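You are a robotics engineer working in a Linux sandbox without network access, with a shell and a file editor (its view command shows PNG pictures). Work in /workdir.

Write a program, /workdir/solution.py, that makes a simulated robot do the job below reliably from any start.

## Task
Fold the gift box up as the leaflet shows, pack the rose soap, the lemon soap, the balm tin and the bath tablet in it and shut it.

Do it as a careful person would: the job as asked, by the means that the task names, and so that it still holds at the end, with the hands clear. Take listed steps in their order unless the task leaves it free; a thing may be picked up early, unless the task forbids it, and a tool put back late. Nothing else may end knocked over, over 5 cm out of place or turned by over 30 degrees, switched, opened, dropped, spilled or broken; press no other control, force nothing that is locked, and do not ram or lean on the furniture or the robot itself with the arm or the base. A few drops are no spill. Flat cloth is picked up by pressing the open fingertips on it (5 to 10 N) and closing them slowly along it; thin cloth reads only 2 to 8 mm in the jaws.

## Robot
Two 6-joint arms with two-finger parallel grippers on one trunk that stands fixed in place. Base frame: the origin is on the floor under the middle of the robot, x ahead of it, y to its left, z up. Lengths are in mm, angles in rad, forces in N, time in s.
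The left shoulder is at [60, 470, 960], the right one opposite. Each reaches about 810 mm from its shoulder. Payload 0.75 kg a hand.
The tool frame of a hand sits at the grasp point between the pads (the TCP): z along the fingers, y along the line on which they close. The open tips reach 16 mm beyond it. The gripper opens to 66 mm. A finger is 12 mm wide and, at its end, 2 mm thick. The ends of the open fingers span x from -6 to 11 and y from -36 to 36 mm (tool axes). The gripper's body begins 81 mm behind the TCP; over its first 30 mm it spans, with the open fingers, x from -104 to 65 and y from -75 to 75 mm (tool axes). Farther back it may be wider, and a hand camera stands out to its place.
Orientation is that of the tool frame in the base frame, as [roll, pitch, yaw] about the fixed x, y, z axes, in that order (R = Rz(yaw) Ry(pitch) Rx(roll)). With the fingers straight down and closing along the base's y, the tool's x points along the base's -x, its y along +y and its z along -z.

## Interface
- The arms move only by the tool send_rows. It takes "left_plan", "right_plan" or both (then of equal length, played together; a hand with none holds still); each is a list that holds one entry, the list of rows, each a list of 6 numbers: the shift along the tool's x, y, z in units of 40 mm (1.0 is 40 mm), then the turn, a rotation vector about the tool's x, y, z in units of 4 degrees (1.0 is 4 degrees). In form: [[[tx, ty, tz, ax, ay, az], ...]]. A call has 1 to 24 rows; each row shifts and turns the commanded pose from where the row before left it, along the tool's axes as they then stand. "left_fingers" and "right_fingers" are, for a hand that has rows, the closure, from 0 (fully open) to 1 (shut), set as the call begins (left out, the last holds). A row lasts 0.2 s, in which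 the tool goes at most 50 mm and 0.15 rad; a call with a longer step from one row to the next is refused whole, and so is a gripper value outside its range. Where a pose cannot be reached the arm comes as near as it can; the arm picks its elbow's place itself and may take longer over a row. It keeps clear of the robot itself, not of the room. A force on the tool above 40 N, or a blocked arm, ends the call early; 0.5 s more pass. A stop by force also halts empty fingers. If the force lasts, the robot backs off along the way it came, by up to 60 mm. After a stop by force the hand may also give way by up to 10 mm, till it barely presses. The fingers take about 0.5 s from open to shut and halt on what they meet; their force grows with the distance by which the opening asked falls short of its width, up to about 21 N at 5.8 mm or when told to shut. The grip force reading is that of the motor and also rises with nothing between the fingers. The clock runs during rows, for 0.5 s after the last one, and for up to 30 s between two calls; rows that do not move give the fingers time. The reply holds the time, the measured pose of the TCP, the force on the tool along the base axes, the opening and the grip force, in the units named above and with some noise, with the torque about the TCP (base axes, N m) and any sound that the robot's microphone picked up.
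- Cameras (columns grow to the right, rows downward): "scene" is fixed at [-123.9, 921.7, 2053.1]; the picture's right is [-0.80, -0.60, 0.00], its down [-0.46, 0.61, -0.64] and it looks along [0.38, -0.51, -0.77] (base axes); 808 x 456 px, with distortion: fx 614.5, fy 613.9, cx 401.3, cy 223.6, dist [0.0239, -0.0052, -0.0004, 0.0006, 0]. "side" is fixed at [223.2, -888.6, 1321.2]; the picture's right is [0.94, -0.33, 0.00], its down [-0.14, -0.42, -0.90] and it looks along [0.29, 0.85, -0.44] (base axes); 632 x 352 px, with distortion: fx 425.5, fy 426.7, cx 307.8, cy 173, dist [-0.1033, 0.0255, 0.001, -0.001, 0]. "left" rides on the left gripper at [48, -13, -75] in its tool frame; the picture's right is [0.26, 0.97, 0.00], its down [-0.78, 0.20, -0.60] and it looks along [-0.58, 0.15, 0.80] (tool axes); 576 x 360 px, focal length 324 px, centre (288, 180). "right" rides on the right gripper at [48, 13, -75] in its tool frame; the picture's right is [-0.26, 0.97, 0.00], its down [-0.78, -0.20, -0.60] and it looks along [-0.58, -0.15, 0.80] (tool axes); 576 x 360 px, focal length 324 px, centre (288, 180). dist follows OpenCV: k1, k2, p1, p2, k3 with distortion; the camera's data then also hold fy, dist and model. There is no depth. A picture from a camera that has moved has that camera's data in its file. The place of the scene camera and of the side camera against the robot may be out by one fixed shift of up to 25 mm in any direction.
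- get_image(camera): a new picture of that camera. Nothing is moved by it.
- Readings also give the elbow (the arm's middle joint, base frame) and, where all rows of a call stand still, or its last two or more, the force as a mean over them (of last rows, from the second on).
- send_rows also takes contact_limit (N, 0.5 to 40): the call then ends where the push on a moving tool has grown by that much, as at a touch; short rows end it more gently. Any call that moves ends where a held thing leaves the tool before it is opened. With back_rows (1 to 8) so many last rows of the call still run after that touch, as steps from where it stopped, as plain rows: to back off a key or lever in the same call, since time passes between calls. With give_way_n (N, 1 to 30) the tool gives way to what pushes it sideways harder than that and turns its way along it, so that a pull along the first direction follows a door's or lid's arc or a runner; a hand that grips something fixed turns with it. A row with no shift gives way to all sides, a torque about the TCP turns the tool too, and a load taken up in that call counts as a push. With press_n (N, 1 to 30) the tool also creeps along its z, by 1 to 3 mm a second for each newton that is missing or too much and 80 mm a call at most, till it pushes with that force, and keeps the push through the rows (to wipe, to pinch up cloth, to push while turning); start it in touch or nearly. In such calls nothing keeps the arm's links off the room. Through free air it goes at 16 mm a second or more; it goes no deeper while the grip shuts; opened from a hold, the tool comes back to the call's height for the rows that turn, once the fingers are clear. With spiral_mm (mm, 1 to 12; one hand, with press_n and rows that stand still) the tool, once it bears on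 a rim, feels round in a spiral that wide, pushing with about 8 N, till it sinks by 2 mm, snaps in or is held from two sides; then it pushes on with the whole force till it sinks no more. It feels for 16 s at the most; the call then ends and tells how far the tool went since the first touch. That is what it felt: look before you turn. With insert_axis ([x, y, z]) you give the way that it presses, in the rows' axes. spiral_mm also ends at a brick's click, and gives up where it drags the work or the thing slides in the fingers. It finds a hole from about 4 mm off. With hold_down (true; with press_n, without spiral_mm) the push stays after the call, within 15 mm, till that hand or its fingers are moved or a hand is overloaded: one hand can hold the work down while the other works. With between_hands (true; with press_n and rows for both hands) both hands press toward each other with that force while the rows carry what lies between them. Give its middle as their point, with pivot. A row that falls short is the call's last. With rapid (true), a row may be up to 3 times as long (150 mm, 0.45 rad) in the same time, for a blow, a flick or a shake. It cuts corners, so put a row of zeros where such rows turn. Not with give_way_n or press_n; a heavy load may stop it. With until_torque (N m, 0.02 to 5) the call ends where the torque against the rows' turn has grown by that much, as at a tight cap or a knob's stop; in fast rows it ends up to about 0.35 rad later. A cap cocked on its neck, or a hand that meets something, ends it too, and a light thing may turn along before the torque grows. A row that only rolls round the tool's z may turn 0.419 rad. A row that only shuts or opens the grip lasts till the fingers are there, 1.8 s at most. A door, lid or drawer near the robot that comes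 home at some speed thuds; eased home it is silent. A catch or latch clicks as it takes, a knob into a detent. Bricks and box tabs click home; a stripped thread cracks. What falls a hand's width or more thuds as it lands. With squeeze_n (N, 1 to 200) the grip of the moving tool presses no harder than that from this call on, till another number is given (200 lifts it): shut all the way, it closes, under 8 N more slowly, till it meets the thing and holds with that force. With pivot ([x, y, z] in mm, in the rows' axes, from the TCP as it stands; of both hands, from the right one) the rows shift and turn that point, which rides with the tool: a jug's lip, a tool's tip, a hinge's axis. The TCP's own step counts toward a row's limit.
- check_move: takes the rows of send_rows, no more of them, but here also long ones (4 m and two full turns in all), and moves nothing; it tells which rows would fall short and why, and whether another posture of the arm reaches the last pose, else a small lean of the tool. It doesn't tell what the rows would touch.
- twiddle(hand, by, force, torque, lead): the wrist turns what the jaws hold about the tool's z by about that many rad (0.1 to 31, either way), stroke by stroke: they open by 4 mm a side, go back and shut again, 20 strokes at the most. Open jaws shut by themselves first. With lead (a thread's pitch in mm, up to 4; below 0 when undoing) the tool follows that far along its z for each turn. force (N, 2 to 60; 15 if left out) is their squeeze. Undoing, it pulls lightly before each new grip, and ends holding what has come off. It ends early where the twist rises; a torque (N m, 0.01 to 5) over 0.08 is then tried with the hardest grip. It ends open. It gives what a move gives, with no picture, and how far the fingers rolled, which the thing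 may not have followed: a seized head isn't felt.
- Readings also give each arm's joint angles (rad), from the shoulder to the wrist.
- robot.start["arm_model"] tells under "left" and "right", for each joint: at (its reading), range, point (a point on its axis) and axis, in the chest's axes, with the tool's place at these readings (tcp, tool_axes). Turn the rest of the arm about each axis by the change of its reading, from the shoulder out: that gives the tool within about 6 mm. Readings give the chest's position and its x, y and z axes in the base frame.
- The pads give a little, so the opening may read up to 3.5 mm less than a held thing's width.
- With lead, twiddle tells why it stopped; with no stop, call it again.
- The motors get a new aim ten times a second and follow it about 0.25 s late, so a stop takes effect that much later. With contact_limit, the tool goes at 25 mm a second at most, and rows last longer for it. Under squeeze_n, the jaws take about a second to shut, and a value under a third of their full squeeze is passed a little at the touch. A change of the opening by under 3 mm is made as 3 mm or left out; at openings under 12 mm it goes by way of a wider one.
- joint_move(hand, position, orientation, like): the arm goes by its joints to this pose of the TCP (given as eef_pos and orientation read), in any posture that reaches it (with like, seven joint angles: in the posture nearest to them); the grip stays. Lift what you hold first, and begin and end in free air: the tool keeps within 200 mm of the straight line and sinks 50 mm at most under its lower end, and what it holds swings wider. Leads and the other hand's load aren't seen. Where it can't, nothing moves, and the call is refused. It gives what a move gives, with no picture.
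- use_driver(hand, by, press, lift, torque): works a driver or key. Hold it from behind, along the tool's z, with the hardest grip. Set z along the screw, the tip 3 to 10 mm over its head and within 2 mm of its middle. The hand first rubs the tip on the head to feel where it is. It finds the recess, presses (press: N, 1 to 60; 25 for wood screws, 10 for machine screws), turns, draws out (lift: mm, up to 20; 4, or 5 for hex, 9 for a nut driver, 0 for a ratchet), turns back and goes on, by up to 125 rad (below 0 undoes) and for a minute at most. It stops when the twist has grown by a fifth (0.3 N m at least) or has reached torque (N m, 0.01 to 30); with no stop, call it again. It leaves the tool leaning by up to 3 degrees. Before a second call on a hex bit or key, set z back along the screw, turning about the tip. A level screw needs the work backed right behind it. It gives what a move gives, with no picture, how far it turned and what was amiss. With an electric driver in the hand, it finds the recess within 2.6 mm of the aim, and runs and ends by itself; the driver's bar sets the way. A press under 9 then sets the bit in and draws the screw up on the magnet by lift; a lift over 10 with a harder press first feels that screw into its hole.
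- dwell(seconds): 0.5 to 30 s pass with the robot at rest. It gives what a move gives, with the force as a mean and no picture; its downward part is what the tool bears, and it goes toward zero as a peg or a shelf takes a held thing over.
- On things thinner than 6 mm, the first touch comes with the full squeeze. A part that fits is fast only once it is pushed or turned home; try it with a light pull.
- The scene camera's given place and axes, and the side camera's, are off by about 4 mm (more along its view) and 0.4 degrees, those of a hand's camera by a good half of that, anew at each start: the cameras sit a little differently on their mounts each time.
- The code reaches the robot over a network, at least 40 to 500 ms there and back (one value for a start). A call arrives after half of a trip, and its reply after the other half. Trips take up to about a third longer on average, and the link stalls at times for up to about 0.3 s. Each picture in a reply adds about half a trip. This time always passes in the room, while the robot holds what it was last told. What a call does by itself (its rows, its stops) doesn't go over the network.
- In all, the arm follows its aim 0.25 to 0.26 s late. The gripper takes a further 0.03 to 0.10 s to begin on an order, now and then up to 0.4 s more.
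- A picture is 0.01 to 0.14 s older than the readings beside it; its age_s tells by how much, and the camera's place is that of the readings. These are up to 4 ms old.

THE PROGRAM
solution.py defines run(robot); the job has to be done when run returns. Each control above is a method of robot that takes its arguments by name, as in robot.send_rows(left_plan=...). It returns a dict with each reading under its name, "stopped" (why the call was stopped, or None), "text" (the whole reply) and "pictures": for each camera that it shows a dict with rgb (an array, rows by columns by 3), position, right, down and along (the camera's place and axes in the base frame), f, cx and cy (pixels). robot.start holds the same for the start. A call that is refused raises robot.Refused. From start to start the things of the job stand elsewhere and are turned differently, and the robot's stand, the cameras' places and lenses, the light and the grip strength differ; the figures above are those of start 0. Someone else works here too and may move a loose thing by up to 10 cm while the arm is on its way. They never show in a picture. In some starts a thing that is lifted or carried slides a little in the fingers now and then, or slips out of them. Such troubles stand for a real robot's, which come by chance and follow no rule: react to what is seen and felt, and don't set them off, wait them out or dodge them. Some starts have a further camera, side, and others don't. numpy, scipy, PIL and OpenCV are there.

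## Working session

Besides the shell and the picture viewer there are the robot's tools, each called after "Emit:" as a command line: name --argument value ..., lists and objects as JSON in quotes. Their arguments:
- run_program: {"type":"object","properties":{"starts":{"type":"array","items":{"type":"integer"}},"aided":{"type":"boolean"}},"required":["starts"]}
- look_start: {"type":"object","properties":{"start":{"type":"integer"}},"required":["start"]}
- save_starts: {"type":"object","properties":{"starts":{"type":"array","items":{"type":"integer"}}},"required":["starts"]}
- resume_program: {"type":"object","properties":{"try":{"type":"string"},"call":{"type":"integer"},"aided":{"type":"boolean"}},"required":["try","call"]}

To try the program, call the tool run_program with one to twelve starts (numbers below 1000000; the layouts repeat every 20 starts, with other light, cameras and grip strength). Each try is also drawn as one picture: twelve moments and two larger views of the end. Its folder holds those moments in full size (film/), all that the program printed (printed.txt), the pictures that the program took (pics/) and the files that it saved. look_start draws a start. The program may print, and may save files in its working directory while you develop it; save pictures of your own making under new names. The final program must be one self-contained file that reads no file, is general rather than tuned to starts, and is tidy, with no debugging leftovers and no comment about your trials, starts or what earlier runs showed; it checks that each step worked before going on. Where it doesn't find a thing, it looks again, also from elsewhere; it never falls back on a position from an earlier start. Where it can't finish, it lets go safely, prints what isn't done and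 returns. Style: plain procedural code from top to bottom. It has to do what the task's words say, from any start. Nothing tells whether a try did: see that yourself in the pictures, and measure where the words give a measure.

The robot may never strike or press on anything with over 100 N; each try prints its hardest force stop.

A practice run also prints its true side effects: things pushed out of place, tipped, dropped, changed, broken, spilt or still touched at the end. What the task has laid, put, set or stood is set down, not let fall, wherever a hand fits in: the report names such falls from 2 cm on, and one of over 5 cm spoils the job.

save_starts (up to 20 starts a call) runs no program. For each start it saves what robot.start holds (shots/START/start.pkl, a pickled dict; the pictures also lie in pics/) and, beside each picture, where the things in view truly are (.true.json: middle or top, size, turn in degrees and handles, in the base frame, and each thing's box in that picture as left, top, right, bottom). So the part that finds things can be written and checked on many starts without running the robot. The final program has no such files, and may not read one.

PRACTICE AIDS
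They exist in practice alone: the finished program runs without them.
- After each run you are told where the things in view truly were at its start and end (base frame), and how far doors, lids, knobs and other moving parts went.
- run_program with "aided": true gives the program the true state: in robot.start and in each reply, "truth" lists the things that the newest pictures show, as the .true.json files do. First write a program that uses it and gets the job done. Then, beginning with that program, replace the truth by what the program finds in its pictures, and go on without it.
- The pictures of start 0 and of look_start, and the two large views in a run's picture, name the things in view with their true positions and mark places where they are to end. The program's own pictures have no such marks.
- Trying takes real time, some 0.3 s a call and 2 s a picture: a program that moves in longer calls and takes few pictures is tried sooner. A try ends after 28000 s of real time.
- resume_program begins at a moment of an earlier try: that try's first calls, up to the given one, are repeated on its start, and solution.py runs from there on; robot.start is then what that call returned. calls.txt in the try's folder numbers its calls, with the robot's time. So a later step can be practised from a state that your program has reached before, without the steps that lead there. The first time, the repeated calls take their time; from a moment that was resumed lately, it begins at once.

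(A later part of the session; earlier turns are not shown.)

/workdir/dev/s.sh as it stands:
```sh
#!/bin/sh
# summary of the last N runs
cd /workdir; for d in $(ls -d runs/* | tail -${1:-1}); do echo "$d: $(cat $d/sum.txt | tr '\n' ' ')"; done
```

Emit:
run_program --starts '[35,39,22,27,32,33]' --aided true

```text
start 35: the program ran to its end; ended at 999 s after 427 calls; force stops 0; side effects: none; picture: runs/104_start35/film.png
truly, at the start (base frame, mm): gift box middle [483.0, -256.0, 839.0], turned 173.0 degrees; rose soap middle [501.0, 59.0, 847.0], turned -84.0 degrees; gift box inside top [483.0, -258.0, 841.0], turned 173.0 degrees; lemon soap middle [409.0, -14.0, 847.0], turned -92.0 degrees; balm tin middle [491.0, -19.0, 847.0], turned -10.0 degrees; bath tablet middle [410.0, 87.0, 847.0], turned -19.0 degrees; gift box right front ear middle [398.0, -140.0, 839.0], turned to -0.0 degrees (shut 90.0, open 0.0); gift box right side middle [386.0, -245.0, 839.0], turned to 0.0 degrees (shut 90.0, open 0.0); UV steriliser start button middle [593.0, 150.0, 868.0], slid to -0.0 (shut 0.0, open 2.0); gift box front wall middle [495.0, -154.0, 839.0], turned to -0.0 degrees (shut 90.0, open 0.0); gift box wall top middle [498.0, -129.0, 839.0], turned to 0.0 degrees (shut 90.0, open 0.0); gift box right back ear middle [374.0, -347.0, 839.0], turned to 0.0 degrees (shut 90.0, open 0.0); gift box inner wall middle [501.0, -105.0, 839.0], turned to 0.0 degrees (shut 90.0, open 0.0); UV steriliser lid middle [649.0, 220.0, 905.0], turned to -0.0 degrees (shut 0.0, open 105.0); gift box back wall middle [471.0, -359.0, 839.0], turned to -0.0 degrees (shut 90.0, open 0.0); UV steriliser middle [650.0, 220.0, 868.0], turned -90.0 degrees
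truly, at the end (base frame, mm): gift box middle [397.0, 44.0, 839.0], turned -180.0 degrees; rose soap middle [425.0, 13.0, 850.0], turned -90.0 degrees; gift box inside top [397.0, 42.0, 841.0], turned -180.0 degrees; lemon soap middle [365.0, 14.0, 850.0], turned -90.0 degrees; balm tin middle [365.0, 70.0, 850.0], turned -27.0 degrees; bath tablet middle [424.0, 73.0, 850.0], turned -17.0 degrees; gift box wall top middle [397.0, 123.0, 883.0], turned to 82.1 degrees (shut 90.0, open 0.0); gift box right front ear middle [347.0, 122.0, 862.0], turned to 89.6 degrees (shut 90.0, open 0.0); gift box front wall middle [397.0, 126.0, 861.0], turned to 89.3 degrees (shut 90.0, open 0.0); gift box lid flap middle [397.0, 114.0, 878.0], turned to 89.2 degrees (shut 90.0, open 0.0); gift box inner wall middle [397.0, 119.0, 862.0], turned to 96.8 degrees (shut 90.0, open 0.0); wax pot's bail middle [625.0, -580.0, 899.0], turned to -0.0 degrees (shut 0.0, open 180.0); gift box left front ear middle [447.0, 123.0, 862.0], turned to 89.6 degrees (shut 90.0, open 0.0)
truly, parts that move: gift box right front ear turns from 90 (shut) to 0 (open) degrees: -0 at the start, -70.7 to 166.6 on the way, 89.6 at the end; gift box right side turns from 90 (shut) to 0 (open) degrees: 0 at the start, 0 to 158.4 on the way, 88.6 at the end; UV steriliser start button slides from 0 (shut) to 2 (open) mm: -0 at the start, -0 to -0 on the way, -0 at the end; gift box front wall turns from 90 (shut) to 0 (open) degrees: -0 at the start, -0 to 91.7 on the way, 89.3 at the end; gift box wall top turns from 90 (shut) to 0 (open) degrees: 0 at the start, -0.1 to 121.7 on the way, 82.1 at the end; gift box right back ear turns from 90 (shut) to 0 (open) degrees: 0 at the start, -66.4 to 165.6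 on the way, 89.2 at the end; gift box inner wall turns from 90 (shut) to 0 (open) degrees: 0 at the start, -0.1 to 108.1 on the way, 96.8 at the end; UV steriliser lid turns from 0 (shut) to 105 (open) degrees: -0 at the start, -0 to -0 on the way, -0 at the end
The box is folded, packed and shut.

start 39: the program ran to its end; ended at 955 s after 422 calls; force stops 0; side effects: none; picture: runs/104_start39/film.png
truly, at the start (base frame, mm): gift box middle [434.0, -258.0, 839.0], turned 164.0 degrees; rose soap middle [497.0, 76.0, 847.0], turned -85.0 degrees; gift box inside top [434.0, -259.0, 841.0], turned 164.0 degrees; lemon soap middle [409.0, -16.0, 847.0], turned -78.0 degrees; balm tin middle [485.0, -11.0, 847.0], turned -6.0 degrees; bath tablet middle [422.0, 79.0, 847.0], turned 20.0 degrees; gift box right side middle [340.0, -231.0, 839.0], turned to 0.0 degrees (shut 90.0, open 0.0); gift box right front ear middle [369.0, -130.0, 839.0], turned to -0.0 degrees (shut 90.0, open 0.0); gift box right back ear middle [312.0, -330.0, 839.0], turned to 0.0 degrees (shut 90.0, open 0.0); gift box front wall middle [462.0, -158.0, 839.0], turned to -0.0 degrees (shut 90.0, open 0.0); gift box wall top middle [469.0, -134.0, 839.0], turned to 0.0 degrees (shut 90.0, open 0.0); gift box back wall middle [406.0, -357.0, 839.0], turned to -0.0 degrees (shut 90.0, open 0.0); gift box inner wall middle [476.0, -111.0, 839.0], turned to 0.0 degrees (shut 90.0, open 0.0); gift box right lid wing middle [294.0, -430.0, 839.0], turned to 0.0 degrees (shut 90.0, open 0.0); gift box left side middle [529.0, -284.0, 839.0], turned to 0.0 degrees (shut 90.0, open 0.0); UV steriliser start button middle [593.0, 150.0, 868.0], slid to -0.0 (shut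 0.0, open 2.0)
truly, at the end (base frame, mm): gift box middle [390.0, 46.0, 839.0], turned -179.0 degrees; rose soap middle [420.0, 13.0, 850.0], turned -89.0 degrees; gift box inside top [390.0, 44.0, 841.0], turned -179.0 degrees; lemon soap middle [360.0, 10.0, 850.0], turned -89.0 degrees; balm tin middle [358.0, 70.0, 850.0], turned -26.0 degrees; bath tablet middle [420.0, 74.0, 850.0], turned 28.0 degrees; gift box wall top middle [389.0, 124.0, 883.0], turned to 89.6 degrees (shut 90.0, open 0.0); gift box right front ear middle [339.0, 123.0, 861.0], turned to 89.5 degrees (shut 90.0, open 0.0); gift box front wall middle [389.0, 128.0, 861.0], turned to 89.4 degrees (shut 90.0, open 0.0); gift box inner wall middle [389.0, 121.0, 861.0], turned to 91.0 degrees (shut 90.0, open 0.0); gift box lid flap middle [389.0, 117.0, 866.0], turned to 85.4 degrees (shut 90.0, open 0.0); gift box left front ear middle [438.0, 125.0, 861.0], turned to 89.5 degrees (shut 90.0, open 0.0); wax pot's bail middle [625.0, -580.0, 899.0], turned to -0.0 degrees (shut 0.0, open 180.0)
truly, parts that move: gift box right side turns from 90 (shut) to 0 (open) degrees: 0 at the start, 0 to 157.1 on the way, 89.1 at the end; gift box right front ear turns from 90 (shut) to 0 (open) degrees: -0 at the start, -66.6 to 164.6 on the way, 89.5 at the end; gift box right back ear turns from 90 (shut) to 0 (open) degrees: 0 at the start, -61.9 to 166.5 on the way, 89.4 at the end; gift box front wall turns from 90 (shut) to 0 (open) degrees: -0 at the start, -0 to 91.5 on the way, 89.4 at the end; gift box wall top turns from 90 (shut) to 0 (open) degrees: 0 at the start, -0.1 to 120.2 on the way, 89.6 at the end; gift box back wall turns from 90 (shut) to 0 (open) degrees: -0 at the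 start, -1.5 to 90.6 on the way, 87.4 at the end; gift box inner wall turns from 90 (shut) to 0 (open) degrees: 0 at the start, 0 to 110.4 on the way, 91 at the end; gift box right lid wing turns from 90 (shut) to 0 (open) degrees: 0 at the start, 0 to 172 on the way, 89.7 at the end
The box is folded, packed and shut.

start 22: the program ran to its end; ended at 912 s after 411 calls; force stops 0; side effects: none; picture: runs/104_start22/film.png
truly, at the start (base frame, mm): gift box middle [384.0, -102.0, 839.0], turned -171.0 degrees; rose soap middle [444.0, 224.0, 847.0], turned -110.0 degrees; gift box inside top [384.0, -103.0, 841.0], turned -171.0 degrees; lemon soap middle [360.0, 144.0, 847.0], turned -77.0 degrees; balm tin middle [444.0, 143.0, 847.0], turned 8.0 degrees; bath tablet middle [351.0, 236.0, 847.0], turned -13.0 degrees; gift box right side middle [287.0, -117.0, 839.0], turned to 0.0 degrees (shut 90.0, open 0.0); gift box right front ear middle [271.0, -12.0, 839.0], turned to -0.0 degrees (shut 90.0, open 0.0); gift box front wall middle [368.0, 1.0, 839.0], turned to -0.0 degrees (shut 90.0, open 0.0); gift box wall top middle [364.0, 25.0, 839.0], turned to 0.0 degrees (shut 90.0, open 0.0); gift box inner wall middle [361.0, 49.0, 839.0], turned to 0.0 degrees (shut 90.0, open 0.0); gift box right back ear middle [303.0, -218.0, 839.0], turned to 0.0 degrees (shut 90.0, open 0.0); gift box back wall middle [400.0, -204.0, 839.0], turned to -0.0 degrees (shut 90.0, open 0.0); gift box left side middle [481.0, -87.0, 839.0], turned to 0.0 degrees (shut 90.0, open 0.0); gift box left front ear middle [465.0, 18.0, 839.0], turned to -0.0 degrees (shut 90.0, open 0.0); gift box left back ear middle [496.0, -188.0, 839.0], turned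 to 0.0 degrees (shut 90.0, open 0.0)
truly, at the end (base frame, mm): gift box middle [388.0, 42.0, 839.0], turned 180.0 degrees; rose soap middle [417.0, 10.0, 850.0], turned -90.0 degrees; gift box inside top [388.0, 40.0, 841.0], turned 180.0 degrees; lemon soap middle [358.0, 9.0, 850.0], turned -90.0 degrees; balm tin middle [357.0, 68.0, 850.0], turned 9.0 degrees; bath tablet middle [418.0, 67.0, 850.0], turned -17.0 degrees; wax pot's bail middle [575.0, -430.0, 899.0], turned to -0.0 degrees (shut 0.0, open 180.0); UV steriliser start button middle [544.0, 300.0, 868.0], slid to -0.0 (shut 0.0, open 2.0); UV steriliser lid middle [599.0, 370.0, 905.0], turned to -0.0 degrees (shut 0.0, open 105.0); gift box right front ear middle [338.0, 120.0, 861.0], turned to 89.5 degrees (shut 90.0, open 0.0); gift box wall top middle [388.0, 120.0, 883.0], turned to 88.3 degrees (shut 90.0, open 0.0); gift box front wall middle [388.0, 124.0, 861.0], turned to 89.4 degrees (shut 90.0, open 0.0); gift box inner wall middle [388.0, 117.0, 861.0], turned to 92.2 degrees (shut 90.0, open 0.0); gift box lid flap middle [388.0, 113.0, 866.0], turned to 86.2 degrees (shut 90.0, open 0.0); wax pot middle [610.0, -430.0, 871.0], turned -90.0 degrees; UV steriliser middle [600.0, 370.0, 868.0], turned -90.0 degrees
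truly, parts that move: gift box right side turns from 90 (shut) to 0 (open) degrees: 0 at the start, 0 to 158.1 on the way, 89 at the end; gift box right front ear turns from 90 (shut) to 0 (open) degrees: -0 at the start, -69.8 to 164 on the way, 89.5 at the end; gift box front wall turns from 90 (shut) to 0 (open) degrees: -0 at the start, -0 to 92 on the way, 89.4 at the end; gift box wall top turns from 90 (shut) to 0 (open) degrees: 0 at the start, 0 to 116.9 on the way, 88.3 at the end; gift box inner wall turns from 90 (shut) to 0 (open) degrees: 0 at the start, 0 to 107.1 on the way, 92.2 at the end; gift box right back ear turns from 90 (shut) to 0 (open) degrees: 0 at the start, -64.7 to 165.8 on the way, 89.3 at the end; gift box back wall turns from 90 (shut) to 0 (open) degrees: -0 at the start, -1.4 to 90.6 on the way, 87.7 at the end; gift box left side turns from 90 (shut) to 0 (open) degrees: 0 at the start, 0 to 159.2 on the way, 88.8 at the end
The box is folded, packed and shut.

start 27: the program ran to its end; ended at 1084 s after 411 calls; force stops 0; side effects: none; picture: runs/104_start27/film.png
truly, at the start (base frame, mm): gift box middle [410.0, -200.0, 839.0], turned 180.0 degrees; rose soap middle [425.0, 133.0, 847.0], turned -74.0 degrees; gift box inside top [410.0, -202.0, 841.0], turned 180.0 degrees; lemon soap middle [355.0, 33.0, 847.0], turned -89.0 degrees; balm tin middle [439.0, 38.0, 847.0], turned -26.0 degrees; bath tablet middle [354.0, 130.0, 847.0], turned -15.0 degrees; gift box right front ear middle [312.0, -95.0, 839.0], turned to -0.0 degrees (shut 90.0, open 0.0); gift box right side middle [312.0, -200.0, 839.0], turned to 0.0 degrees (shut 90.0, open 0.0); gift box front wall middle [410.0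, -97.0, 839.0], turned to -0.0 degrees (shut 90.0, open 0.0); gift box wall top middle [410.0, -72.0, 839.0], turned to 0.0 degrees (shut 90.0, open 0.0); gift box inner wall middle [410.0, -48.0, 839.0], turned to 0.0 degrees (shut 90.0, open 0.0); UV steriliser start button middle [543.0, 200.0, 868.0], slid to -0.0 (shut 0.0, open 2.0); gift box right back ear middle [312.0, -303.0, 839.0], turned to 0.0 degrees (shut 90.0, open 0.0); gift box back wall middle [410.0, -304.0, 839.0], turned to -0.0 degrees (shut 90.0, open 0.0); UV steriliser lid middle [599.0, 270.0, 905.0], turned to -0.0 degrees (shut 0.0, open 105.0); gift box left front ear middle [508.0, -95.0, 839.0], turned to -0.0 degrees (shut 90.0, open 0.0)
truly, at the end (base frame, mm): gift box middle [391.0, 40.0, 839.0], turned 179.0 degrees; rose soap middle [421.0, 8.0, 850.0], turned -91.0 degrees; gift box inside top [391.0, 38.0, 841.0], turned 179.0 degrees; lemon soap middle [360.0, 3.0, 850.0], turned -91.0 degrees; balm tin middle [359.0, 65.0, 850.0], turned -28.0 degrees; bath tablet middle [423.0, 67.0, 850.0], turned -14.0 degrees; wax pot's bail middle [575.0, -530.0, 899.0], turned to -0.0 degrees (shut 0.0, open 180.0); gift box right front ear middle [343.0, 119.0, 861.0], turned to 89.5 degrees (shut 90.0, open 0.0); gift box wall top middle [392.0, 118.0, 883.0], turned to 90.1 degrees (shut 90.0, open 0.0); gift box front wall middle [393.0, 122.0, 861.0], turned to 89.4 degrees (shut 90.0, open 0.0); UV steriliser lid middle [599.0, 270.0, 905.0], turned to -0.0 degrees (shut 0.0, open 105.0); gift box inner wall middle [392.0, 115.0, 861.0], turned to 90.5 degrees (shut 90.0, open 0.0); gift box lid flap middle [392.0, 110.0, 865.0], turned to 84.9 degrees (shut 90.0, open 0.0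); UV steriliser start button middle [543.0, 200.0, 868.0], slid to -0.0 (shut 0.0, open 2.0); wax pot middle [610.0, -530.0, 871.0], turned -90.0 degrees; gift box left front ear middle [442.0, 117.0, 861.0], turned to 89.5 degrees (shut 90.0, open 0.0)
truly, parts that move: gift box right front ear turns from 90 (shut) to 0 (open) degrees: -0 at the start, -68.9 to 165.3 on the way, 89.5 at the end; gift box right side turns from 90 (shut) to 0 (open) degrees: 0 at the start, 0 to 157.8 on the way, 89.1 at the end; gift box front wall turns from 90 (shut) to 0 (open) degrees: -0 at the start, -0 to 91.3 on the way, 89.4 at the end; gift box wall top turns from 90 (shut) to 0 (open) degrees: 0 at the start, 0 to 121.2 on the way, 90.1 at the end; gift box inner wall turns from 90 (shut) to 0 (open) degrees: 0 at the start, 0 to 109.2 on the way, 90.5 at the end; UV steriliser start button slides from 0 (shut) to 2 (open) mm: -0 at the start, -0 to -0 on the way, -0 at the end; gift box right back ear turns from 90 (shut) to 0 (open) degrees: 0 at the start, -63.1 to 164.8 on the way, 89.3 at the end; gift box back wall turns from 90 (shut) to 0 (open) degrees: -0 at the start, -1.4 to 90.6 on the way, 86.9 at the end
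The box is folded, packed and shut.

start 32: the program ran to its end; ended at 959 s after 419 calls; force stops 1, the hardest at 40 N; side effects: none; picture: runs/104_start32/film.png
truly, at the start (base frame, mm): gift box middle [460.0, -101.0, 839.0], turned 179.0 degrees; rose soap middle [478.0, 231.0, 847.0], turned -72.0 degrees; gift box inside top [460.0, -103.0, 841.0], turned 179.0 degrees; lemon soap middle [403.0, 150.0, 847.0], turned -72.0 degrees; balm tin middle [474.0, 131.0, 847.0], turned -2.0 degrees; bath tablet middle [391.0, 241.0, 847.0], turned -1.0 degrees; gift box right side middle [362.0, -100.0, 839.0], turned to 0.0 degrees (shut 90.0, open 0.0); gift box right front ear middle [363.0, 5.0, 839.0], turned to -0.0 degrees (shut 90.0, open 0.0); UV steriliser start button middle [594.0, 300.0, 868.0], slid to -0.0 (shut 0.0, open 2.0); gift box inner wall middle [461.0, 51.0, 839.0], turned to 0.0 degrees (shut 90.0, open 0.0); gift box right back ear middle [361.0, -203.0, 839.0], turned to 0.0 degrees (shut 90.0, open 0.0); gift box wall top middle [461.0, 27.0, 839.0], turned to 0.0 degrees (shut 90.0, open 0.0); gift box front wall middle [461.0, 2.0, 839.0], turned to -0.0 degrees (shut 90.0, open 0.0); UV steriliser lid middle [649.0, 370.0, 905.0], turned to -0.0 degrees (shut 0.0, open 105.0); gift box back wall middle [459.0, -205.0, 839.0], turned to -0.0 degrees (shut 90.0, open 0.0); UV steriliser middle [650.0, 370.0, 868.0], turned -90.0 degrees
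truly, at the end (base frame, mm): gift box middle [392.0, 43.0, 839.0], turned 180.0 degrees; rose soap middle [424.0, 12.0, 850.0], turned -90.0 degrees; gift box inside top [392.0, 41.0, 841.0], turned 180.0 degrees; lemon soap middle [362.0, 6.0, 850.0], turned -91.0 degrees; balm tin middle [363.0, 69.0, 850.0], turned -3.0 degrees; bath tablet middle [423.0, 72.0, 850.0], turned 2.0 degrees; gift box right front ear middle [343.0, 122.0, 861.0], turned to 89.5 degrees (shut 90.0, open 0.0); gift box wall top middle [393.0, 122.0, 882.0], turned to 90.7 degrees (shut 90.0, open 0.0); gift box front wall middle [393.0, 125.0, 861.0], turned to 89.3 degrees (shut 90.0, open 0.0); gift box inner wall middle [393.0, 118.0, 861.0], turned to 88.4 degrees (shut 90.0, open 0.0); wax pot's bail middle [625.0, -430.0, 899.0], turned to -0.0 degrees (shut 0.0, open 180.0); gift box lid flap middle [393.0, 113.0, 865.0], turned to 86.3 degrees (shut 90.0, open 0.0); gift box left front ear middle [442.0, 121.0, 861.0], turned to 89.5 degrees (shut 90.0, open 0.0); UV steriliser start button middle [615.0, 293.0, 868.0], slid to -0.0 (shut 0.0, open 2.0); UV steriliser lid middle [669.0, 365.0, 905.0], turned to -0.0 degrees (shut 0.0, open 105.0); nail drawer middle [500.0, -408.0, 703.0], slid to 0.0 (shut 0.0, open 360.0)
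truly, parts that move: gift box right side turns from 90 (shut) to 0 (open) degrees: 0 at the start, 0 to 157.9 on the way, 89.1 at the end; gift box right front ear turns from 90 (shut) to 0 (open) degrees: -0 at the start, -69.1 to 164.5 on the way, 89.5 at the end; UV steriliser start button slides from 0 (shut) to 2 (open) mm: -0 at the start, -0 to -0 on the way, -0 at the end; gift box inner wall turns from 90 (shut) to 0 (open) degrees: 0 at the start, 0 to 98 on the way, 88.4 at the end; gift box right back ear turns from 90 (shut) to 0 (open) degrees: 0 at the start, -64.7 to 165.7 on the way, 89.3 at the end; gift box wall top turns from 90 (shut) to 0 (open) degrees: 0 at the start, 0 to 120.1 on the way, 90.7 at the end; gift box front wall turns from 90 (shut) to 0 (open) degrees: -0 at the start, -0 to 91.9 on the way, 89.3 at the end; UV steriliser lid turns from 0 (shut) to 105 (open) degrees: -0 at the start, -0 to -0 on the way, -0 at the end
The box is folded, packed and shut.

start 33: the program ran to its end; ended at 1490 s after 607 calls; force stops 0; side effects: none; picture: runs/104_start33/film.png
truly, at the start (base frame, mm): gift box middle [388.0, -149.0, 839.0], turned 175.0 degrees; rose soap middle [442.0, 181.0, 847.0], turned -84.0 degrees; gift box inside top [388.0, -151.0, 841.0], turned 175.0 degrees; lemon soap middle [366.0, 86.0, 847.0], turned -99.0 degrees; balm tin middle [450.0, 91.0, 847.0], turned -2.0 degrees; bath tablet middle [340.0, 174.0, 847.0], turned 6.0 degrees; gift box right side middle [290.0, -141.0, 839.0], turned to 0.0 degrees (shut 90.0, open 0.0); gift box right front ear middle [299.0, -36.0, 839.0], turned to -0.0 degrees (shut 90.0, open 0.0); gift box right back ear middle [282.0,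 -243.0, 839.0], turned to 0.0 degrees (shut 90.0, open 0.0); gift box front wall middle [396.0, -46.0, 839.0], turned to -0.0 degrees (shut 90.0, open 0.0); gift box inner wall middle [400.0, 3.0, 839.0], turned to 0.0 degrees (shut 90.0, open 0.0); gift box wall top middle [399.0, -21.0, 839.0], turned to 0.0 degrees (shut 90.0, open 0.0); gift box back wall middle [380.0, -252.0, 839.0], turned to -0.0 degrees (shut 90.0, open 0.0); UV steriliser start button middle [543.0, 250.0, 868.0], slid to -0.0 (shut 0.0, open 2.0); gift box left side middle [486.0, -157.0, 839.0], turned to 0.0 degrees (shut 90.0, open 0.0); gift box right lid wing middle [284.0, -345.0, 839.0], turned to 0.0 degrees (shut 90.0, open 0.0)
truly, at the end (base frame, mm): gift box middle [384.0, 47.0, 839.0], turned 179.0 degrees; rose soap middle [414.0, 12.0, 850.0], turned -90.0 degrees; gift box inside top [384.0, 46.0, 841.0], turned 179.0 degrees; lemon soap middle [354.0, 12.0, 850.0], turned -90.0 degrees; balm tin middle [355.0, 69.0, 850.0], turned -2.0 degrees; bath tablet middle [416.0, 72.0, 850.0], turned 6.0 degrees; wax pot's bail middle [575.0, -480.0, 899.0], turned to -0.0 degrees (shut 0.0, open 180.0); gift box wall top middle [384.0, 126.0, 883.0], turned to 85.2 degrees (shut 90.0, open 0.0); gift box right front ear middle [335.0, 126.0, 862.0], turned to 89.5 degrees (shut 90.0, open 0.0); UV steriliser lid middle [599.0, 320.0, 905.0], turned to -0.0 degrees (shut 0.0, open 105.0); UV steriliser start button middle [543.0, 250.0, 868.0], slid to -0.0 (shut 0.0, open 2.0); gift box lid flap middle [384.0, 117.0, 878.0], turned to 89.2 degrees (shut 90.0, open 0.0); gift box front wall middle [385.0, 129.0, 861.0], turned to 89.3 degrees (shut 90.0, open 0.0); gift box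 inner wall middle [384.0, 122.0, 862.0], turned to 93.8 degrees (shut 90.0, open 0.0); wax pot middle [610.0, -480.0, 871.0], turned -90.0 degrees; gift box left front ear middle [434.0, 125.0, 862.0], turned to 89.5 degrees (shut 90.0, open 0.0)
truly, parts that move: gift box right side turns from 90 (shut) to 0 (open) degrees: 0 at the start, 0 to 157.6 on the way, 88.8 at the end; gift box right front ear turns from 90 (shut) to 0 (open) degrees: -0 at the start, -68 to 164.5 on the way, 89.5 at the end; gift box right back ear turns from 90 (shut) to 0 (open) degrees: 0 at the start, -63.7 to 166.7 on the way, 89.2 at the end; gift box front wall turns from 90 (shut) to 0 (open) degrees: -0 at the start, -0 to 92.1 on the way, 89.3 at the end; gift box inner wall turns from 90 (shut) to 0 (open) degrees: 0 at the start, 0 to 111 on the way, 93.8 at the end; gift box wall top turns from 90 (shut) to 0 (open) degrees: 0 at the start, -0.1 to 119.6 on the way, 85.2 at the end; gift box back wall turns from 90 (shut) to 0 (open) degrees: -0 at the start, -1.3 to 90.6 on the way, 86.6 at the end; UV steriliser start button slides from 0 (shut) to 2 (open) mm: -0 at the start, -0 to -0 on the way, -0 at the end
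The box is folded, packed and shut.
```

```bash
cd /workdir && sh dev/s.sh 6
```

```text
runs/104_start22: 0@29:f 1@58:pppp 2@80:S 3@114:tS 4@145:EE 5@185:EE 6@238:tRO 7@262:LB 8@283:TC 9@304:TC 10@316:F 11@374:ppppp 12@408:UP END t912 back 88 lid 92 flap 86 {'inner': 92, 'top': 88, 'flap': 86} 
runs/104_start27: 0@29:f 1@58:pppp 2@91:S 3@125:tS 4@156:EE 5@196:EE 6@246:tRO 7@270:LB 8@291:TC 9@312:TC 10@325:F 11@374:pppp 12@408:UP END t1083 back 87 lid 91 flap 85 {'inner': 91, 'top': 90, 'flap': 85} 
runs/104_start32: 0@29:f 1@58:pppp 2@80:S 3@114:tS 4@145:EE 5@185:EE 6@242:tRO<230:row 1 (right hand): the force on the tool passed its li> 7@266:LB 8@287:TC 9@308:TC 10@321:F 11@382:pppppf 12@416:UP END t958 back 87 lid 93 flap 86 {'inner': 88, 'top': 90, 'flap': 86} 
runs/104_start33: 0@29:f 1@58:pppp 2@80:S 3@114:tS 4@145:EE 5@185:EE 6@235:tRO 7@259:LB 8@280:TC 9@302:TC 10@315:F 11@560:ppffffpffffpffffpffffpffff<416:the rose soap could not be carried>pffffpffffpffffpffffpffff<502:the rose soap could not be carried>pffffpffpp 12@604:UPPP END t1490 back 87 lid 89 flap 89 {'back': 87, 'fw': 94} 
runs/104_start35: 0@28:f 1@57:pppp 2@101:S 3@135:tS 4@166:EE 5@206:EE 6@256:tRO 7@280:LB 8@301:TC 9@323:TC 10@336:F 11@385:pppp 12@424:UPP END t999 back 87 lid 88 flap 89 {'back': 87} 
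runs/104_start39: 0@29:f 1@68:ppfppp 2@101:S 3@135:tS 4@166:EE 5@206:EE 6@256:tRO 7@280:LB 8@301:TC 9@323:TC 10@336:F 11@385:pppp 12@419:UP END t954 back 88 lid 91 flap 85 {'inner': 91, 'top': 89, 'flap': 85} 
```

```bash
cd /workdir && sed -n '/checkpoint 12/,$p' runs/104_start35/out.txt | cut -c1-190; sed -n '/^def tuck_lid/,$p' src/6_lid.py
```

```text
== checkpoint 12 call 385
386 l[-114 392 231] e[0 3 4] o66 fw=92
388 LOOK right n5 hits410 0.95 m0.10 s[292, 145, -322] [387.2  40.  838.8   0.4] 
391 l[0 71 52] e[-4 6 -1] o50
393 r[0 -200 52] e[-2 -1 -1] o50 lid=16
395 r[0 -16 92] e[-5 -1 -4] o50 lid=39 back=76 lid=59 back=91
397 l[-4 158 115] e[-1 3 4] o50 nbe=90 fbe=90
-- tuck_lid
399 l[0 13 143] e[0 4 6] o66 lid=60 flap=56
400 l[0 37 107] e[0 6 3] o66 flap=52
401 r[0 -86 34] e[-3 0 0] o50 lid=62
402 l[0 39 103] e[0 4 3] o66
404 l[0 27 98] e[-5 -1 2] o47 box(396,44 y1 t0) flap=70
405 l[0 16 93] e[-7 -4 1] o48 box(394,45 y1 t0) flap=114
406 l[0 22 76] e[-11 -8 4] o48 flap=120 lid=69
407 l[0 26 60] e[-11 -8 6] o48 flap=123 lid=78
408 l[0 26 58] e[-10 -9 10] o52 back=87 flap=108 lid=80
409 l[0 27 54] e[-4 3 0] o47 box(397,44 y0 t0) flap=89 lid=88
410 l[0 20 116] e[0 4 4] o47
414 LOOK left n4 hits217 0.88 m0.06 s[160, 160, -234] [387.3  42.8 839.3   0.7] lid=85/88
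-- press_lid
416 l[0 70 46] e[-1 4 -1] o50 top=82
417 l[-1 75 115] e[-2 1 5] o50
419 LOOK left n4 hits218 0.87 m0.06 s[158, 157, -229] [387.   43.1 839.6   0.7] lid=85/89
-- press_lid
421 l[0 70 46] e[-1 4 -1] o50
422 l[-1 75 115] e[-3 1 6] o50
424 LOOK left n4 hits219 0.86 m0.06 s[157, 157, -226] [386.9  43.2 839.9   0.8] lid=85/89
## 12@424:UPP
== checkpoint 13 call 424
PRINT The box is folded, packed and shut.
## END t999 back 87 lid 88 flap 89 {'back': 87}
def tuck_lid():
    """Takes the lid over with the left hand, steers the flap in behind the front wall and presses the lid down."""
    def backstop(force):
        return [at((0, -86, 34), aim(90, 60, 0), force * Y)]

    move('left', [at((0, 140, 170), aim(-90, 35, -90)), tuck_stop(57, 135, 160, off=25)], -1, FULL_WIDTH, step=20)
    move('left', [tuck_stop(57, 135, 160), tuck_stop(65, 135, 150, 1.5)], -1, step=6)
    move('right', [push_stop(90, 57, 0, 60, 15), at((0, -105, 70), aim(90, 60, 0)), at((0, -100, 34), aim(90, 60, 0))] + backstop(0), step=10)
    move('left', [tuck_stop(67, 135, 115, 1.5)], -1, step=6)
    move('left', [tuck_stop(67, 135, 115, 1.5)], -1, 47, rest=1)
    for lid, along, push, pull in ((67, 122, 1.5, 5), (67, 110, 1.5, 9), (76, 110, 2, 9), (85, 110, 2.5, 9)):
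        move('left', [tuck_stop(lid, along, 115, push, pull)], -1, step=4, brace=backstop(0.65 * pull))
    move('left', [tuck_stop(86, 110, 96, 3)], -1, step=4, brace=backstop(0))
    move('left', [tuck_stop(88, 110, 90, 4)], -1, step=4, rest=1)
    move('left', [tuck_stop(86, 110, 90, off=off) for off in (4, 60)], -1, step=8, brace=[at((0, -125, 60), aim(90, 60, 0))])
    unsettle(8, 3)


def press_lid():
    """Presses the lid home with the fingertips half on it and half on the front wall, so that it ends flush."""
    hold_down('left', np.array([0, 73, 46]), aim(-90, 0), 14)
    let_go('left')


def shut():
    states = [dict(back=88, lid=lid, flap=89) for lid in (91, 85)] + [dict(back=b, lid=l, flap=55) for b, l in ((45, 40), (15, 20))]
    observe_lid([{}] + states)
    for _ in range(6):
        tucked = sum(lid_angles()) > 160
        if tucked:
            press_lid()
        else:
            raise_lid()
            tuck_lid()
        expect(states[0], 6)
        shot = observe('left', (0, 40, 40), aim(-90, 10), 260, states)
        if tucked and sum(lid_angles()) > 175 and shot.misfit < 0.18:
            return
    raise Failed('the lid would not stay shut')
```

View /workdir/runs/104_start35/film.png

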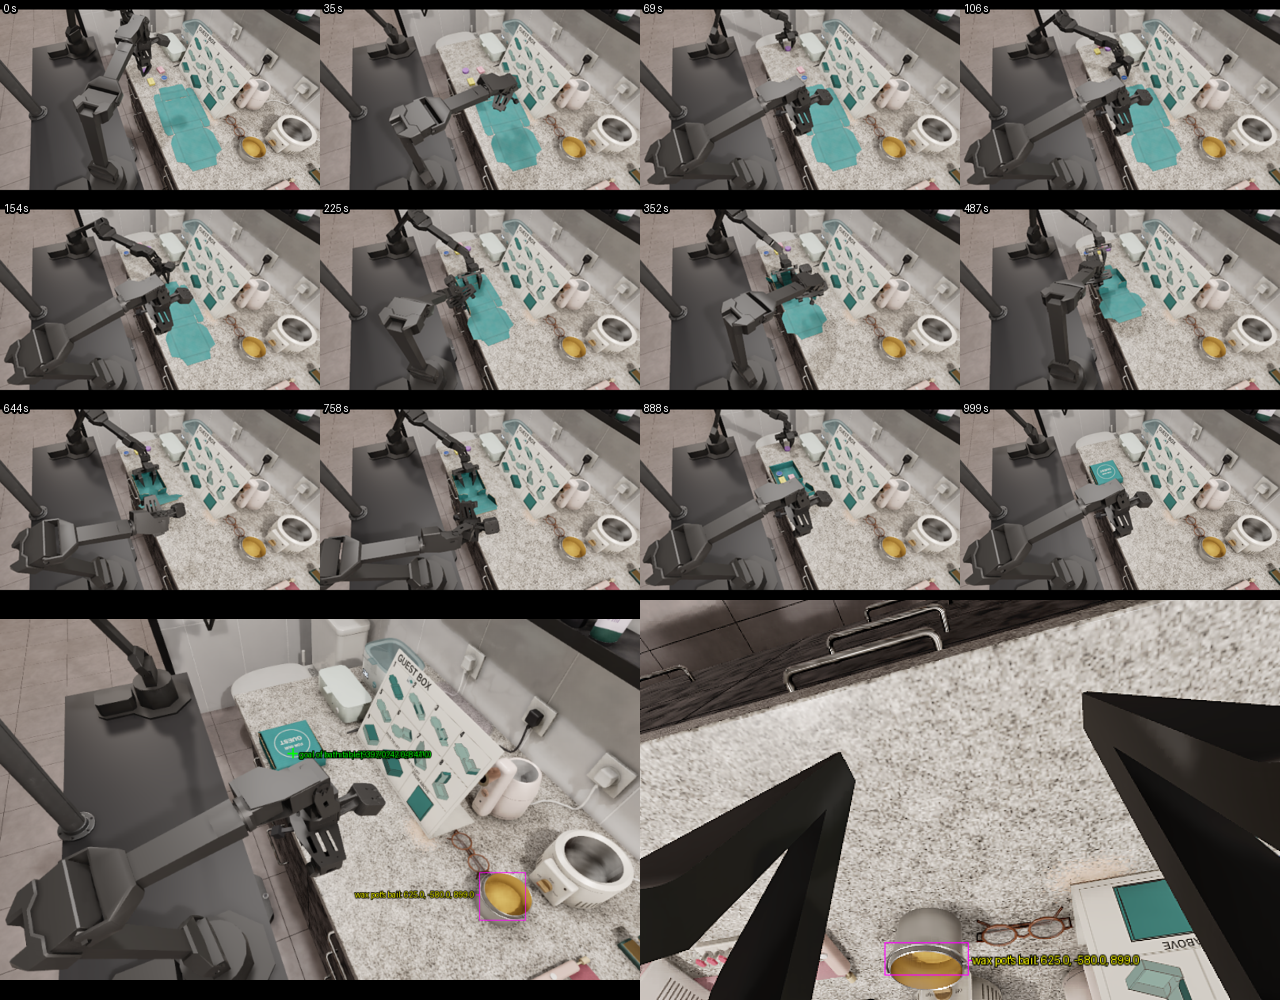

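```bash
cd /workdir && python3 - <<'E'
import cv2,glob,numpy as np
ims=[]
for s in (35,33,39):
    f=sorted(glob.glob(f'runs/104_start{s}/pics/*left.png'))[-1];ims.append(cv2.imread(f))
cv2.imwrite('v/a.png',np.hstack([cv2.resize(i[:,80:500],None,fx=1.1,fy=1.1) for i in ims]))
E
sed -n '/checkpoint 12/,$p' runs/104_start33/out.txt | cut -c1-150 | tail -24;  sed -n '/checkpoint 12/,$p' runs/104_start39/out.txt | cut -c1-150 | tail -17
```

```text
581 l[0 22 76] e[-8 -4 4] o48 flap=116 lid=73
582 l[0 26 60] e[-8 -4 3] o48 lid=82
583 l[0 26 58] e[-4 4 2] o47 box(387,42 y-1 t0) flap=94
584 l[0 27 54] e[-1 7 0] o47 flap=92 lid=87
585 l[0 20 116] e[1 6 5] o47 back=87 flap=89
589 LOOK left n4 hits228 0.89 m0.05 s[120, 118, -313] [386.9  44.8 837.5  -0.2] 
-- press_lid
590 l[0 70 66] e[-1 5 7] o50
591 l[0 70 46] e[-2 5 1] o49
592 l[-2 76 117] e[-1 4 5] o50 box(386,44 y-1 t0)
594 LOOK left n4 hits229 0.88 m0.05 s[124, 121, -305] [385.9  46.6 837.8  -0.1] 
-- press_lid
596 l[0 70 46] e[-1 6 0] o50
597 l[-1 76 116] e[-1 4 6] o50 box(385,46 y0 t0)
599 LOOK left n4 hits227 0.88 m0.05 s[124, 124, -311] [384.7  48.5 838.   -0.1] 
-- press_lid
601 l[0 70 46] e[-2 5 0] o50 lid=89
602 l[-2 75 116] e[-1 4 6] o50
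604 LOOK left n4 hits230 0.88 m0.06 s[128, 127, -299] [383.6  50.6 838.1  -0.1] 
## 12@604:UPPP
== checkpoint 13 call 604
606 l[-114 379 232] e[0 5 7] o66
PRINT The box is folded, packed and shut.
## END t1490 back 87 lid 89 flap 89 {'back': 87, 'fw': 94}
403 l[0 39 103] e[1 3 -3] o47 lid=66
404 l[0 27 98] e[-3 -1 -4] o47 box(393,47 y2 t0) flap=73
405 l[0 16 93] e[-4 -3 -5] o48 flap=114
406 l[0 22 76] e[-6 -6 -1] o48 box(391,48 y2 t0) back=88 lid=77
407 l[0 26 60] e[-7 -6 -3] o48 flap=116 lid=87
408 l[0 26 58] e[-4 -1 -4] o47 box(390,46 y1 t0) flap=90 lid=88
409 l[0 27 54] e[-2 1 -5] o47 flap=88 lid=91
410 l[0 20 116] e[0 1 0] o47
414 LOOK left n4 hits225 0.90 m0.08 s[145, 136, -238] [386.1  45.4 840.    1.6] lid=86/91
-- press_lid
416 l[0 70 46] e[0 0 -1] o50 top=89 flap=85 inner=91
417 l[0 70 115] e[-1 0 0] o50
419 LOOK left n4 hits230 0.94 m0.08 s[154, 129, -234] [385.   44.5 840.    1.4] top=84/90 flap=89/85 inner=95/91
## 12@419:UP
== checkpoint 13 call 419
PRINT The box is folded, packed and shut.
## END t954 back 88 lid 91 flap 85 {'inner': 91, 'top': 89, 'flap': 85}
```

View /workdir/v/a.png

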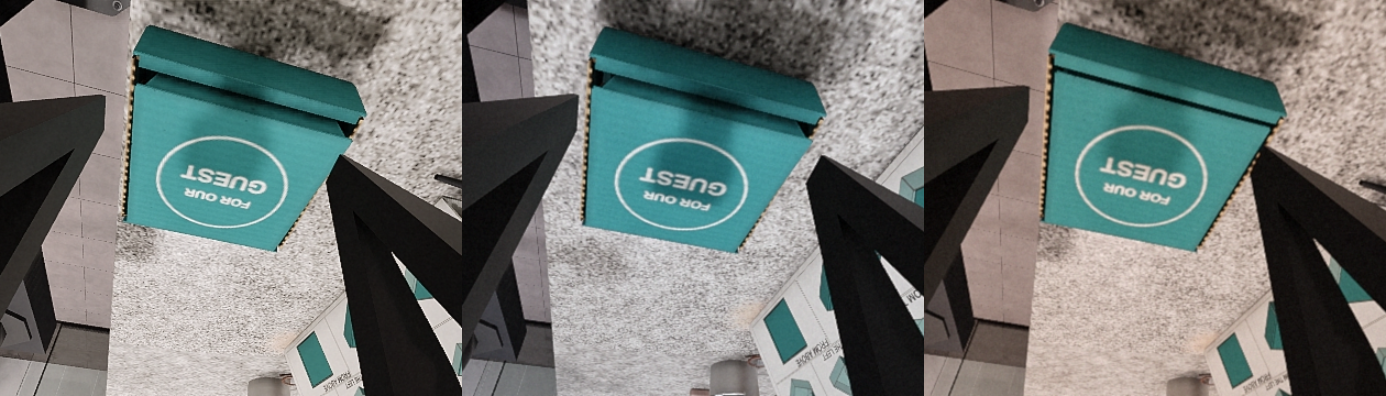

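```bash
cd /workdir && sed -n 1,60p src/6_lid.py && sed -n '/^def felt_tip/,/^def [a-z_]*(.*$/p;/^def move/,/^def grip/p' src/1_core.py
```

```text
# ---------------------------------------------------------------- the lid

def lid_frame(back, lid):
    """The middle of the lid's crease, and axes across the lid, along it and out of its inner face."""
    cos, sin = unit(back + lid)
    return np.r_[0, (-81.5, 1.5) + 43.2 * unit(180 - back)], np.array([X, (0, -cos, sin), (0, sin, cos)]).T


def lid_stop(lid_angles, place, R, force=NONE):
    """A stop whose place and force are given along the lid's axes."""
    origin, axes = lid_frame(*lid_angles)
    return at(origin + axes @ place, R, axes @ force)


def lid_angles():
    return angle('back'), angle('lid')


def hold_tray():
    hold_down('left', np.array([0, 0, 3]), aim(-90, 30))


def observe_lid(guesses=({},)):
    origin, axes = lid_frame(*lid_angles())
    observe('right', origin + axes @ (0, 115, 0), aim(90, 0, 0), 250, guesses)


def lift_lid():
    """Presses a finger's pad against the flat flap's edge and leads that edge up round the lid's crease."""
    R, length, push = aim(90, 12, 90), 187.3, 7
    finger, rim = np.sign(-R[1, 1]), np.array([0, -312, -low_corner(R)[2]])
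    travel('right', at(rim + (0, -8, 25), R), 80, finger, 30)
    move('right', [at(rim + (0, -8, 3), R), at(rim + (0, -8, -1), R, -8 * Z), at(rim - 8 * Y, R, -3 * Z), at(rim + 2 * Y, R, 3 * (Y - Z))],
         finger, step=4)
    move('right', [at(rim, R, push * Y - 3 * Z)], finger, step=4, rest=1, brace=braced('left', push * Y))
    crease = rim + (length + np.clip((felt_tip('right', finger) - rim)[1], -5, 5)) * Y

    def arc(degrees, effort=1, clear=0):
        cos, sin = unit(degrees)
        along, normal = np.array([0, -cos, sin]), np.array([0, sin, cos])
        force = np.interp(degrees, (0, 17, 45), (0, 1, 0.5)) * normal - push * along - 3 * max(0, 1 - degrees / 10) * Z
        return crease + (length + clear) * along, R, effort * force

    for low, high in ((0, 6), (6, 20), (20, 40), (40, 55)):
        move('right', [at(*arc(a)) for a in np.linspace(low, high, 7)[1:]], finger, step=6, brace=braced('left', arc(high)[2]))
        if (felt_tip('right', finger) - arc(high)[0])[1] > 14:
            settle('right')
            move('right', [here('right'), here('right', (0, -10, 30))], step=10, brace=braced('left', NONE))
            break
    else:
        move('right', [at(*arc(55, 0.3)), at(*arc(43, 0, 6)), at(*arc(27, 0, 14))], finger, step=6, brace=braced('left', NONE))
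    unsettle()
    expect({'lid': 0.55 * (high - 10)}, 10)


def raise_back():
    """Takes hold of the lifted lid and draws the back wall up by it."""
    def stop(back, lid, pull=0, along=162):
        return lid_stop((back, lid), (0, along, 0), aim(90, np.clip(90 - back - lid, -5, 40), 90), pull * Y)

def move(hand, stops, finger=0, width=None, step=25, rest=0, brace=None, **options):
    """Leads a fingertip through the stops; the other hand meanwhile goes through the stops in brace."""
    width = world.arms[hand].width if width is None else width
    if width != world.arms[hand].width:
        options |= fingers(hand, width)
    plans = {hand: plan(hand, stops, finger, width, step)}
    if brace:
        plans[OTHER[hand]] = plan(OTHER[hand], brace, 0, world.arms[OTHER[hand]].width, step)
    for h in plans:
        vars(world.arms[h]).update(plans[h][1])
    perform({h: plans[h][0] for h in plans}, rest, **options)


def grip(hand, width, rest=3, **options):
def felt_tip(hand, finger=0):
    """Where a fingertip has got to, in the box's frame."""
    p, R = true_pose(hand, inverse(world.arms[hand], *read_pose(world.reply, hand))[0])
    return in_box(p + R @ tip_lever(finger, world.reply[hand + '_opening']))


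def reachable(hand, stop, room=0.03):
```

```bash
cd /workdir && cat src/1_core.py | sed -n 95,279p
```

```text
        p = p + R @ link
    return p, R, np.array(points), np.array(axes)


def inverse(arm, p, R):
    """Joint angles for a tool pose, and how much room they leave (below zero: out of reach)."""
    upper, fore = np.linalg.norm(arm.links[1]), arm.links[2, 2] + arm.links[3, 2]
    wrist = p - R[:, 2] * (arm.links[4, 2] + arm.links[5, 2]) - arm.shoulder
    span = np.linalg.norm(wrist)
    bend = np.arccos(np.clip((span ** 2 - upper ** 2 - fore ** 2) / (2 * upper * fore), -1, 1))
    lean = np.arccos(wrist[2] / span) - np.arctan2(fore * np.sin(bend), upper + fore * np.cos(bend))
    crank = np.arctan2(arm.links[1, 0], arm.links[1, 2])
    waist = -np.arctan2(wrist[1], wrist[0])
    M = rot(-Y * (lean + bend)) @ rot(Z * waist) @ R
    q = np.array([waist, lean - crank, bend + crank,
                  -np.arctan2(M[1, 2], M[0, 2]), np.arccos(np.clip(M[2, 2], -1, 1)), -np.arctan2(M[2, 1], -M[2, 0])])
    return q, min((q - arm.limits[:, 0]).min(), (arm.limits[:, 1] - q).min(), q[4] - 0.15, (upper + fore - span - 4) / 150)


def true_pose(hand, q, state=None):
    """Where the tool really is when the motors stand at q."""
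    state = world.state if state is None else state
    error = state[PART[hand]]
    p, R = forward(world.arms[hand], q + error[:6] + state[PART['sway']])[:2]
    return p + error[6:9], R


def motor_angles(hand, p, R):
    error = world.state[PART[hand]]
    q, room = inverse(world.arms[hand], p - error[6:9], R)
    return q - error[:6], room


def command(arm, q, drift, lever, force):
    """The pose to ask for so that the soft joints come to rest at q and push with force at the tool point lever."""
    p, R, points, axes = forward(arm, q)
    centres = [(points[1] + points[2]) / 2, (points[2] + points[4]) / 2, p + R @ (-15, 0, -90)]
    weight = np.zeros(6)
    for centre, newtons, last in zip(centres, (8.8, 7.8, 8.3), (2, 3, 6)):
        weight[:last] += np.sum(np.cross(centre - points, -newtons * Z) * axes, 1)[:last] / 1000
    push = np.sum(np.cross(p + R @ lever - points, force) * axes, 1) / 1000
    return forward(arm, q - SAG * weight + drift * (FRICTION + LOAD_FRICTION * np.abs(weight)) + push / STIFFNESS)[:2]


def tip_lever(finger, width):
    """The end of finger -1 or +1, or the middle between both ends (0), in the tool's frame."""
    return np.array([0, finger * width / 2, TIP])


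def above_stand(p, R, width):
    """Raises a commanded pose where a fingertip would dip toward the robot's own stand."""
    tips = [p + R @ tip_lever(finger, width) for finger in (-1, 1)]
    return p + max(0, *(841 - 0.75 * max(x - 176, 0) - z for x, _, z in tips)) * Z, R


def plan(hand, stops, finger, width, step):
    """Commands that lead a fingertip straight through the stops (place, orientation, force)."""
    arm = world.arms[hand]
    q, drift, opening, force, commands = arm.q, arm.drift, arm.width, arm.force, []
    p, R = true_pose(hand, q)
    p = p + R @ tip_lever(finger, opening)
    for p_end, R_end, force_end in stops:
        q_start, (q_end, room) = q, motor_angles(hand, p_end - R_end @ tip_lever(finger, width), R_end)
        if room < -0.02:
            raise Failed(f'the {hand} hand cannot reach {np.round(p_end)}')
        count = 1 + int(max(np.linalg.norm(p_end - p) / step, np.abs(q_end - q).max() / 0.1, np.linalg.norm(force_end - force) / 6))
        for share in np.linspace(0, 1, count + 1)[1:]:
            opening += np.clip(width - opening, -22, 22)
            lever, blend = tip_lever(finger, opening), q_start + share * (q_end - q_start)
            R = true_pose(hand, blend)[1]
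            straight, room = motor_angles(hand, p + share * (p_end - p) - R @ lever, R)
            q_next = straight if room > -0.02 else blend
            drift, q = np.clip(drift + (q_next - q) / 0.002, -1, 1), q_next
            commands.append(above_stand(*command(arm, q, drift, lever, force + share * (force_end - force)), opening))
        p, force = p_end, force_end
    return commands, dict(q=q, drift=drift, force=force, width=width, wanted=commands[-1])


def rows_for(arm, commands):
    rows, (p, R) = [], arm.sent
    for p_next, R_next in commands:
        swing = rotvec(R.T @ R_next)
        count = 1 + int(max(np.linalg.norm(p_next - p) / 48, np.linalg.norm(swing) / 0.145))
        for i in range(count):
            shift = (R @ rot(swing * i / count)).T @ (p_next - p) / count
            rows.append([*(shift / 40).tolist(), *(np.degrees(swing) / count / 4).tolist()])
        p, R = p_next, R_next
    arm.sent = p, R
    return rows


def take_over(hand):
    """Holds the hand where it is, so that the pose from which the next rows start is known exactly."""
    arm = world.arms[hand]
    p, R = arm.sent = command(arm, inverse(arm, *read_pose(world.reply, hand))[0], np.zeros(6), NONE, NONE)
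    try:
        world.robot.joint_move(hand=hand, position=p.tolist(), orientation=Rotation.from_matrix(R).as_euler('xyz').tolist(),
                               like=world.reply[hand + '_joint angles'])
    except world.robot.Refused:
        pass


def play(commands, rest=0, **options):
    """Sends each hand's commands. Tells whether they ran to their end."""
    rows = {hand: rows_for(world.arms[hand], commands[hand]) for hand in commands}
    count = max(map(len, rows.values())) + rest
    for first in range(0, count, 24):
        plans = {hand + '_plan': [(rows[hand] + [[0] * 6] * count)[first:min(first + 24, count)]] for hand in rows}
        reply = world.reply = world.robot.send_rows(**plans, **options)
        world.clicks += reply['text'].count('click')
        if reply['stopped'] or 'out of reach' in reply['text']:
            for hand in HANDS if reply['stopped'] else rows:
                take_over(hand)
            return False
    return True


def perform(commands, rest, slip_ends=False, **options):
    """Plays commands, going on where the robot only stopped because card shifted in the fingers."""
    done = play(commands, rest, **options)
    if not done and not slip_ends and 'held thing' in str(world.reply['stopped']):
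        options.pop('squeeze_n', None)
        done = play({hand: [world.arms[hand].wanted] for hand in HANDS}, rest, **options)
    if not done:
        for hand, arm in world.arms.items():
            arm.q, arm.force = inverse(arm, *read_pose(world.reply, hand))[0], NONE
        raise Failed(f"a hand was stopped ({world.reply['stopped'] or 'out of reach'})")


def fingers(hand, width):
    return {hand + '_fingers': float(np.clip(1 - width / FULL_WIDTH, 0, 1))}


def move(hand, stops, finger=0, width=None, step=25, rest=0, brace=None, **options):
    """Leads a fingertip through the stops; the other hand meanwhile goes through the stops in brace."""
    width = world.arms[hand].width if width is None else width
    if width != world.arms[hand].width:
        options |= fingers(hand, width)
    plans = {hand: plan(hand, stops, finger, width, step)}
    if brace:
        plans[OTHER[hand]] = plan(OTHER[hand], brace, 0, world.arms[OTHER[hand]].width, step)
    for h in plans:
        vars(world.arms[h]).update(plans[h][1])
    perform({h: plans[h][0] for h in plans}, rest, **options)


def grip(hand, width, rest=3, **options):
    """Sets the opening with the arm at rest and returns what it reads."""
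    world.arms[hand].width = width
    perform({hand: []}, rest, **fingers(hand, width), **options)
    return world.reply[hand + '_opening']


def box_frame():
    x, y, z, yaw = world.state[PART['box']]
    return turn(Z, yaw), np.array([x, y, z])


def at(place, R, force=NONE):
    """A stop given in the box's frame."""
    axes, origin = box_frame()
    return origin + axes @ place, axes @ R, axes @ force


def in_box(p):
    axes, origin = box_frame()
    return axes.T @ (p - origin)


def here(hand, shift=NONE, force=NONE):
    """The stop where the hand was last sent, with a shift and a force along the box's axes."""
    p, R = true_pose(hand, world.arms[hand].q)
    return p + TIP * R[:, 2] + box_frame()[0] @ shift, R, box_frame()[0] @ force


def felt_tip(hand, finger=0):
    """Where a fingertip has got to, in the box's frame."""
    p, R = true_pose(hand, inverse(world.arms[hand], *read_pose(world.reply, hand))[0])
    return in_box(p + R @ tip_lever(finger, world.reply[hand + '_opening']))


def reachable(hand, stop, room=0.03):
    return motor_angles(hand, stop[0] - TIP * stop[1][:, 2], stop[1])[1] > room
```

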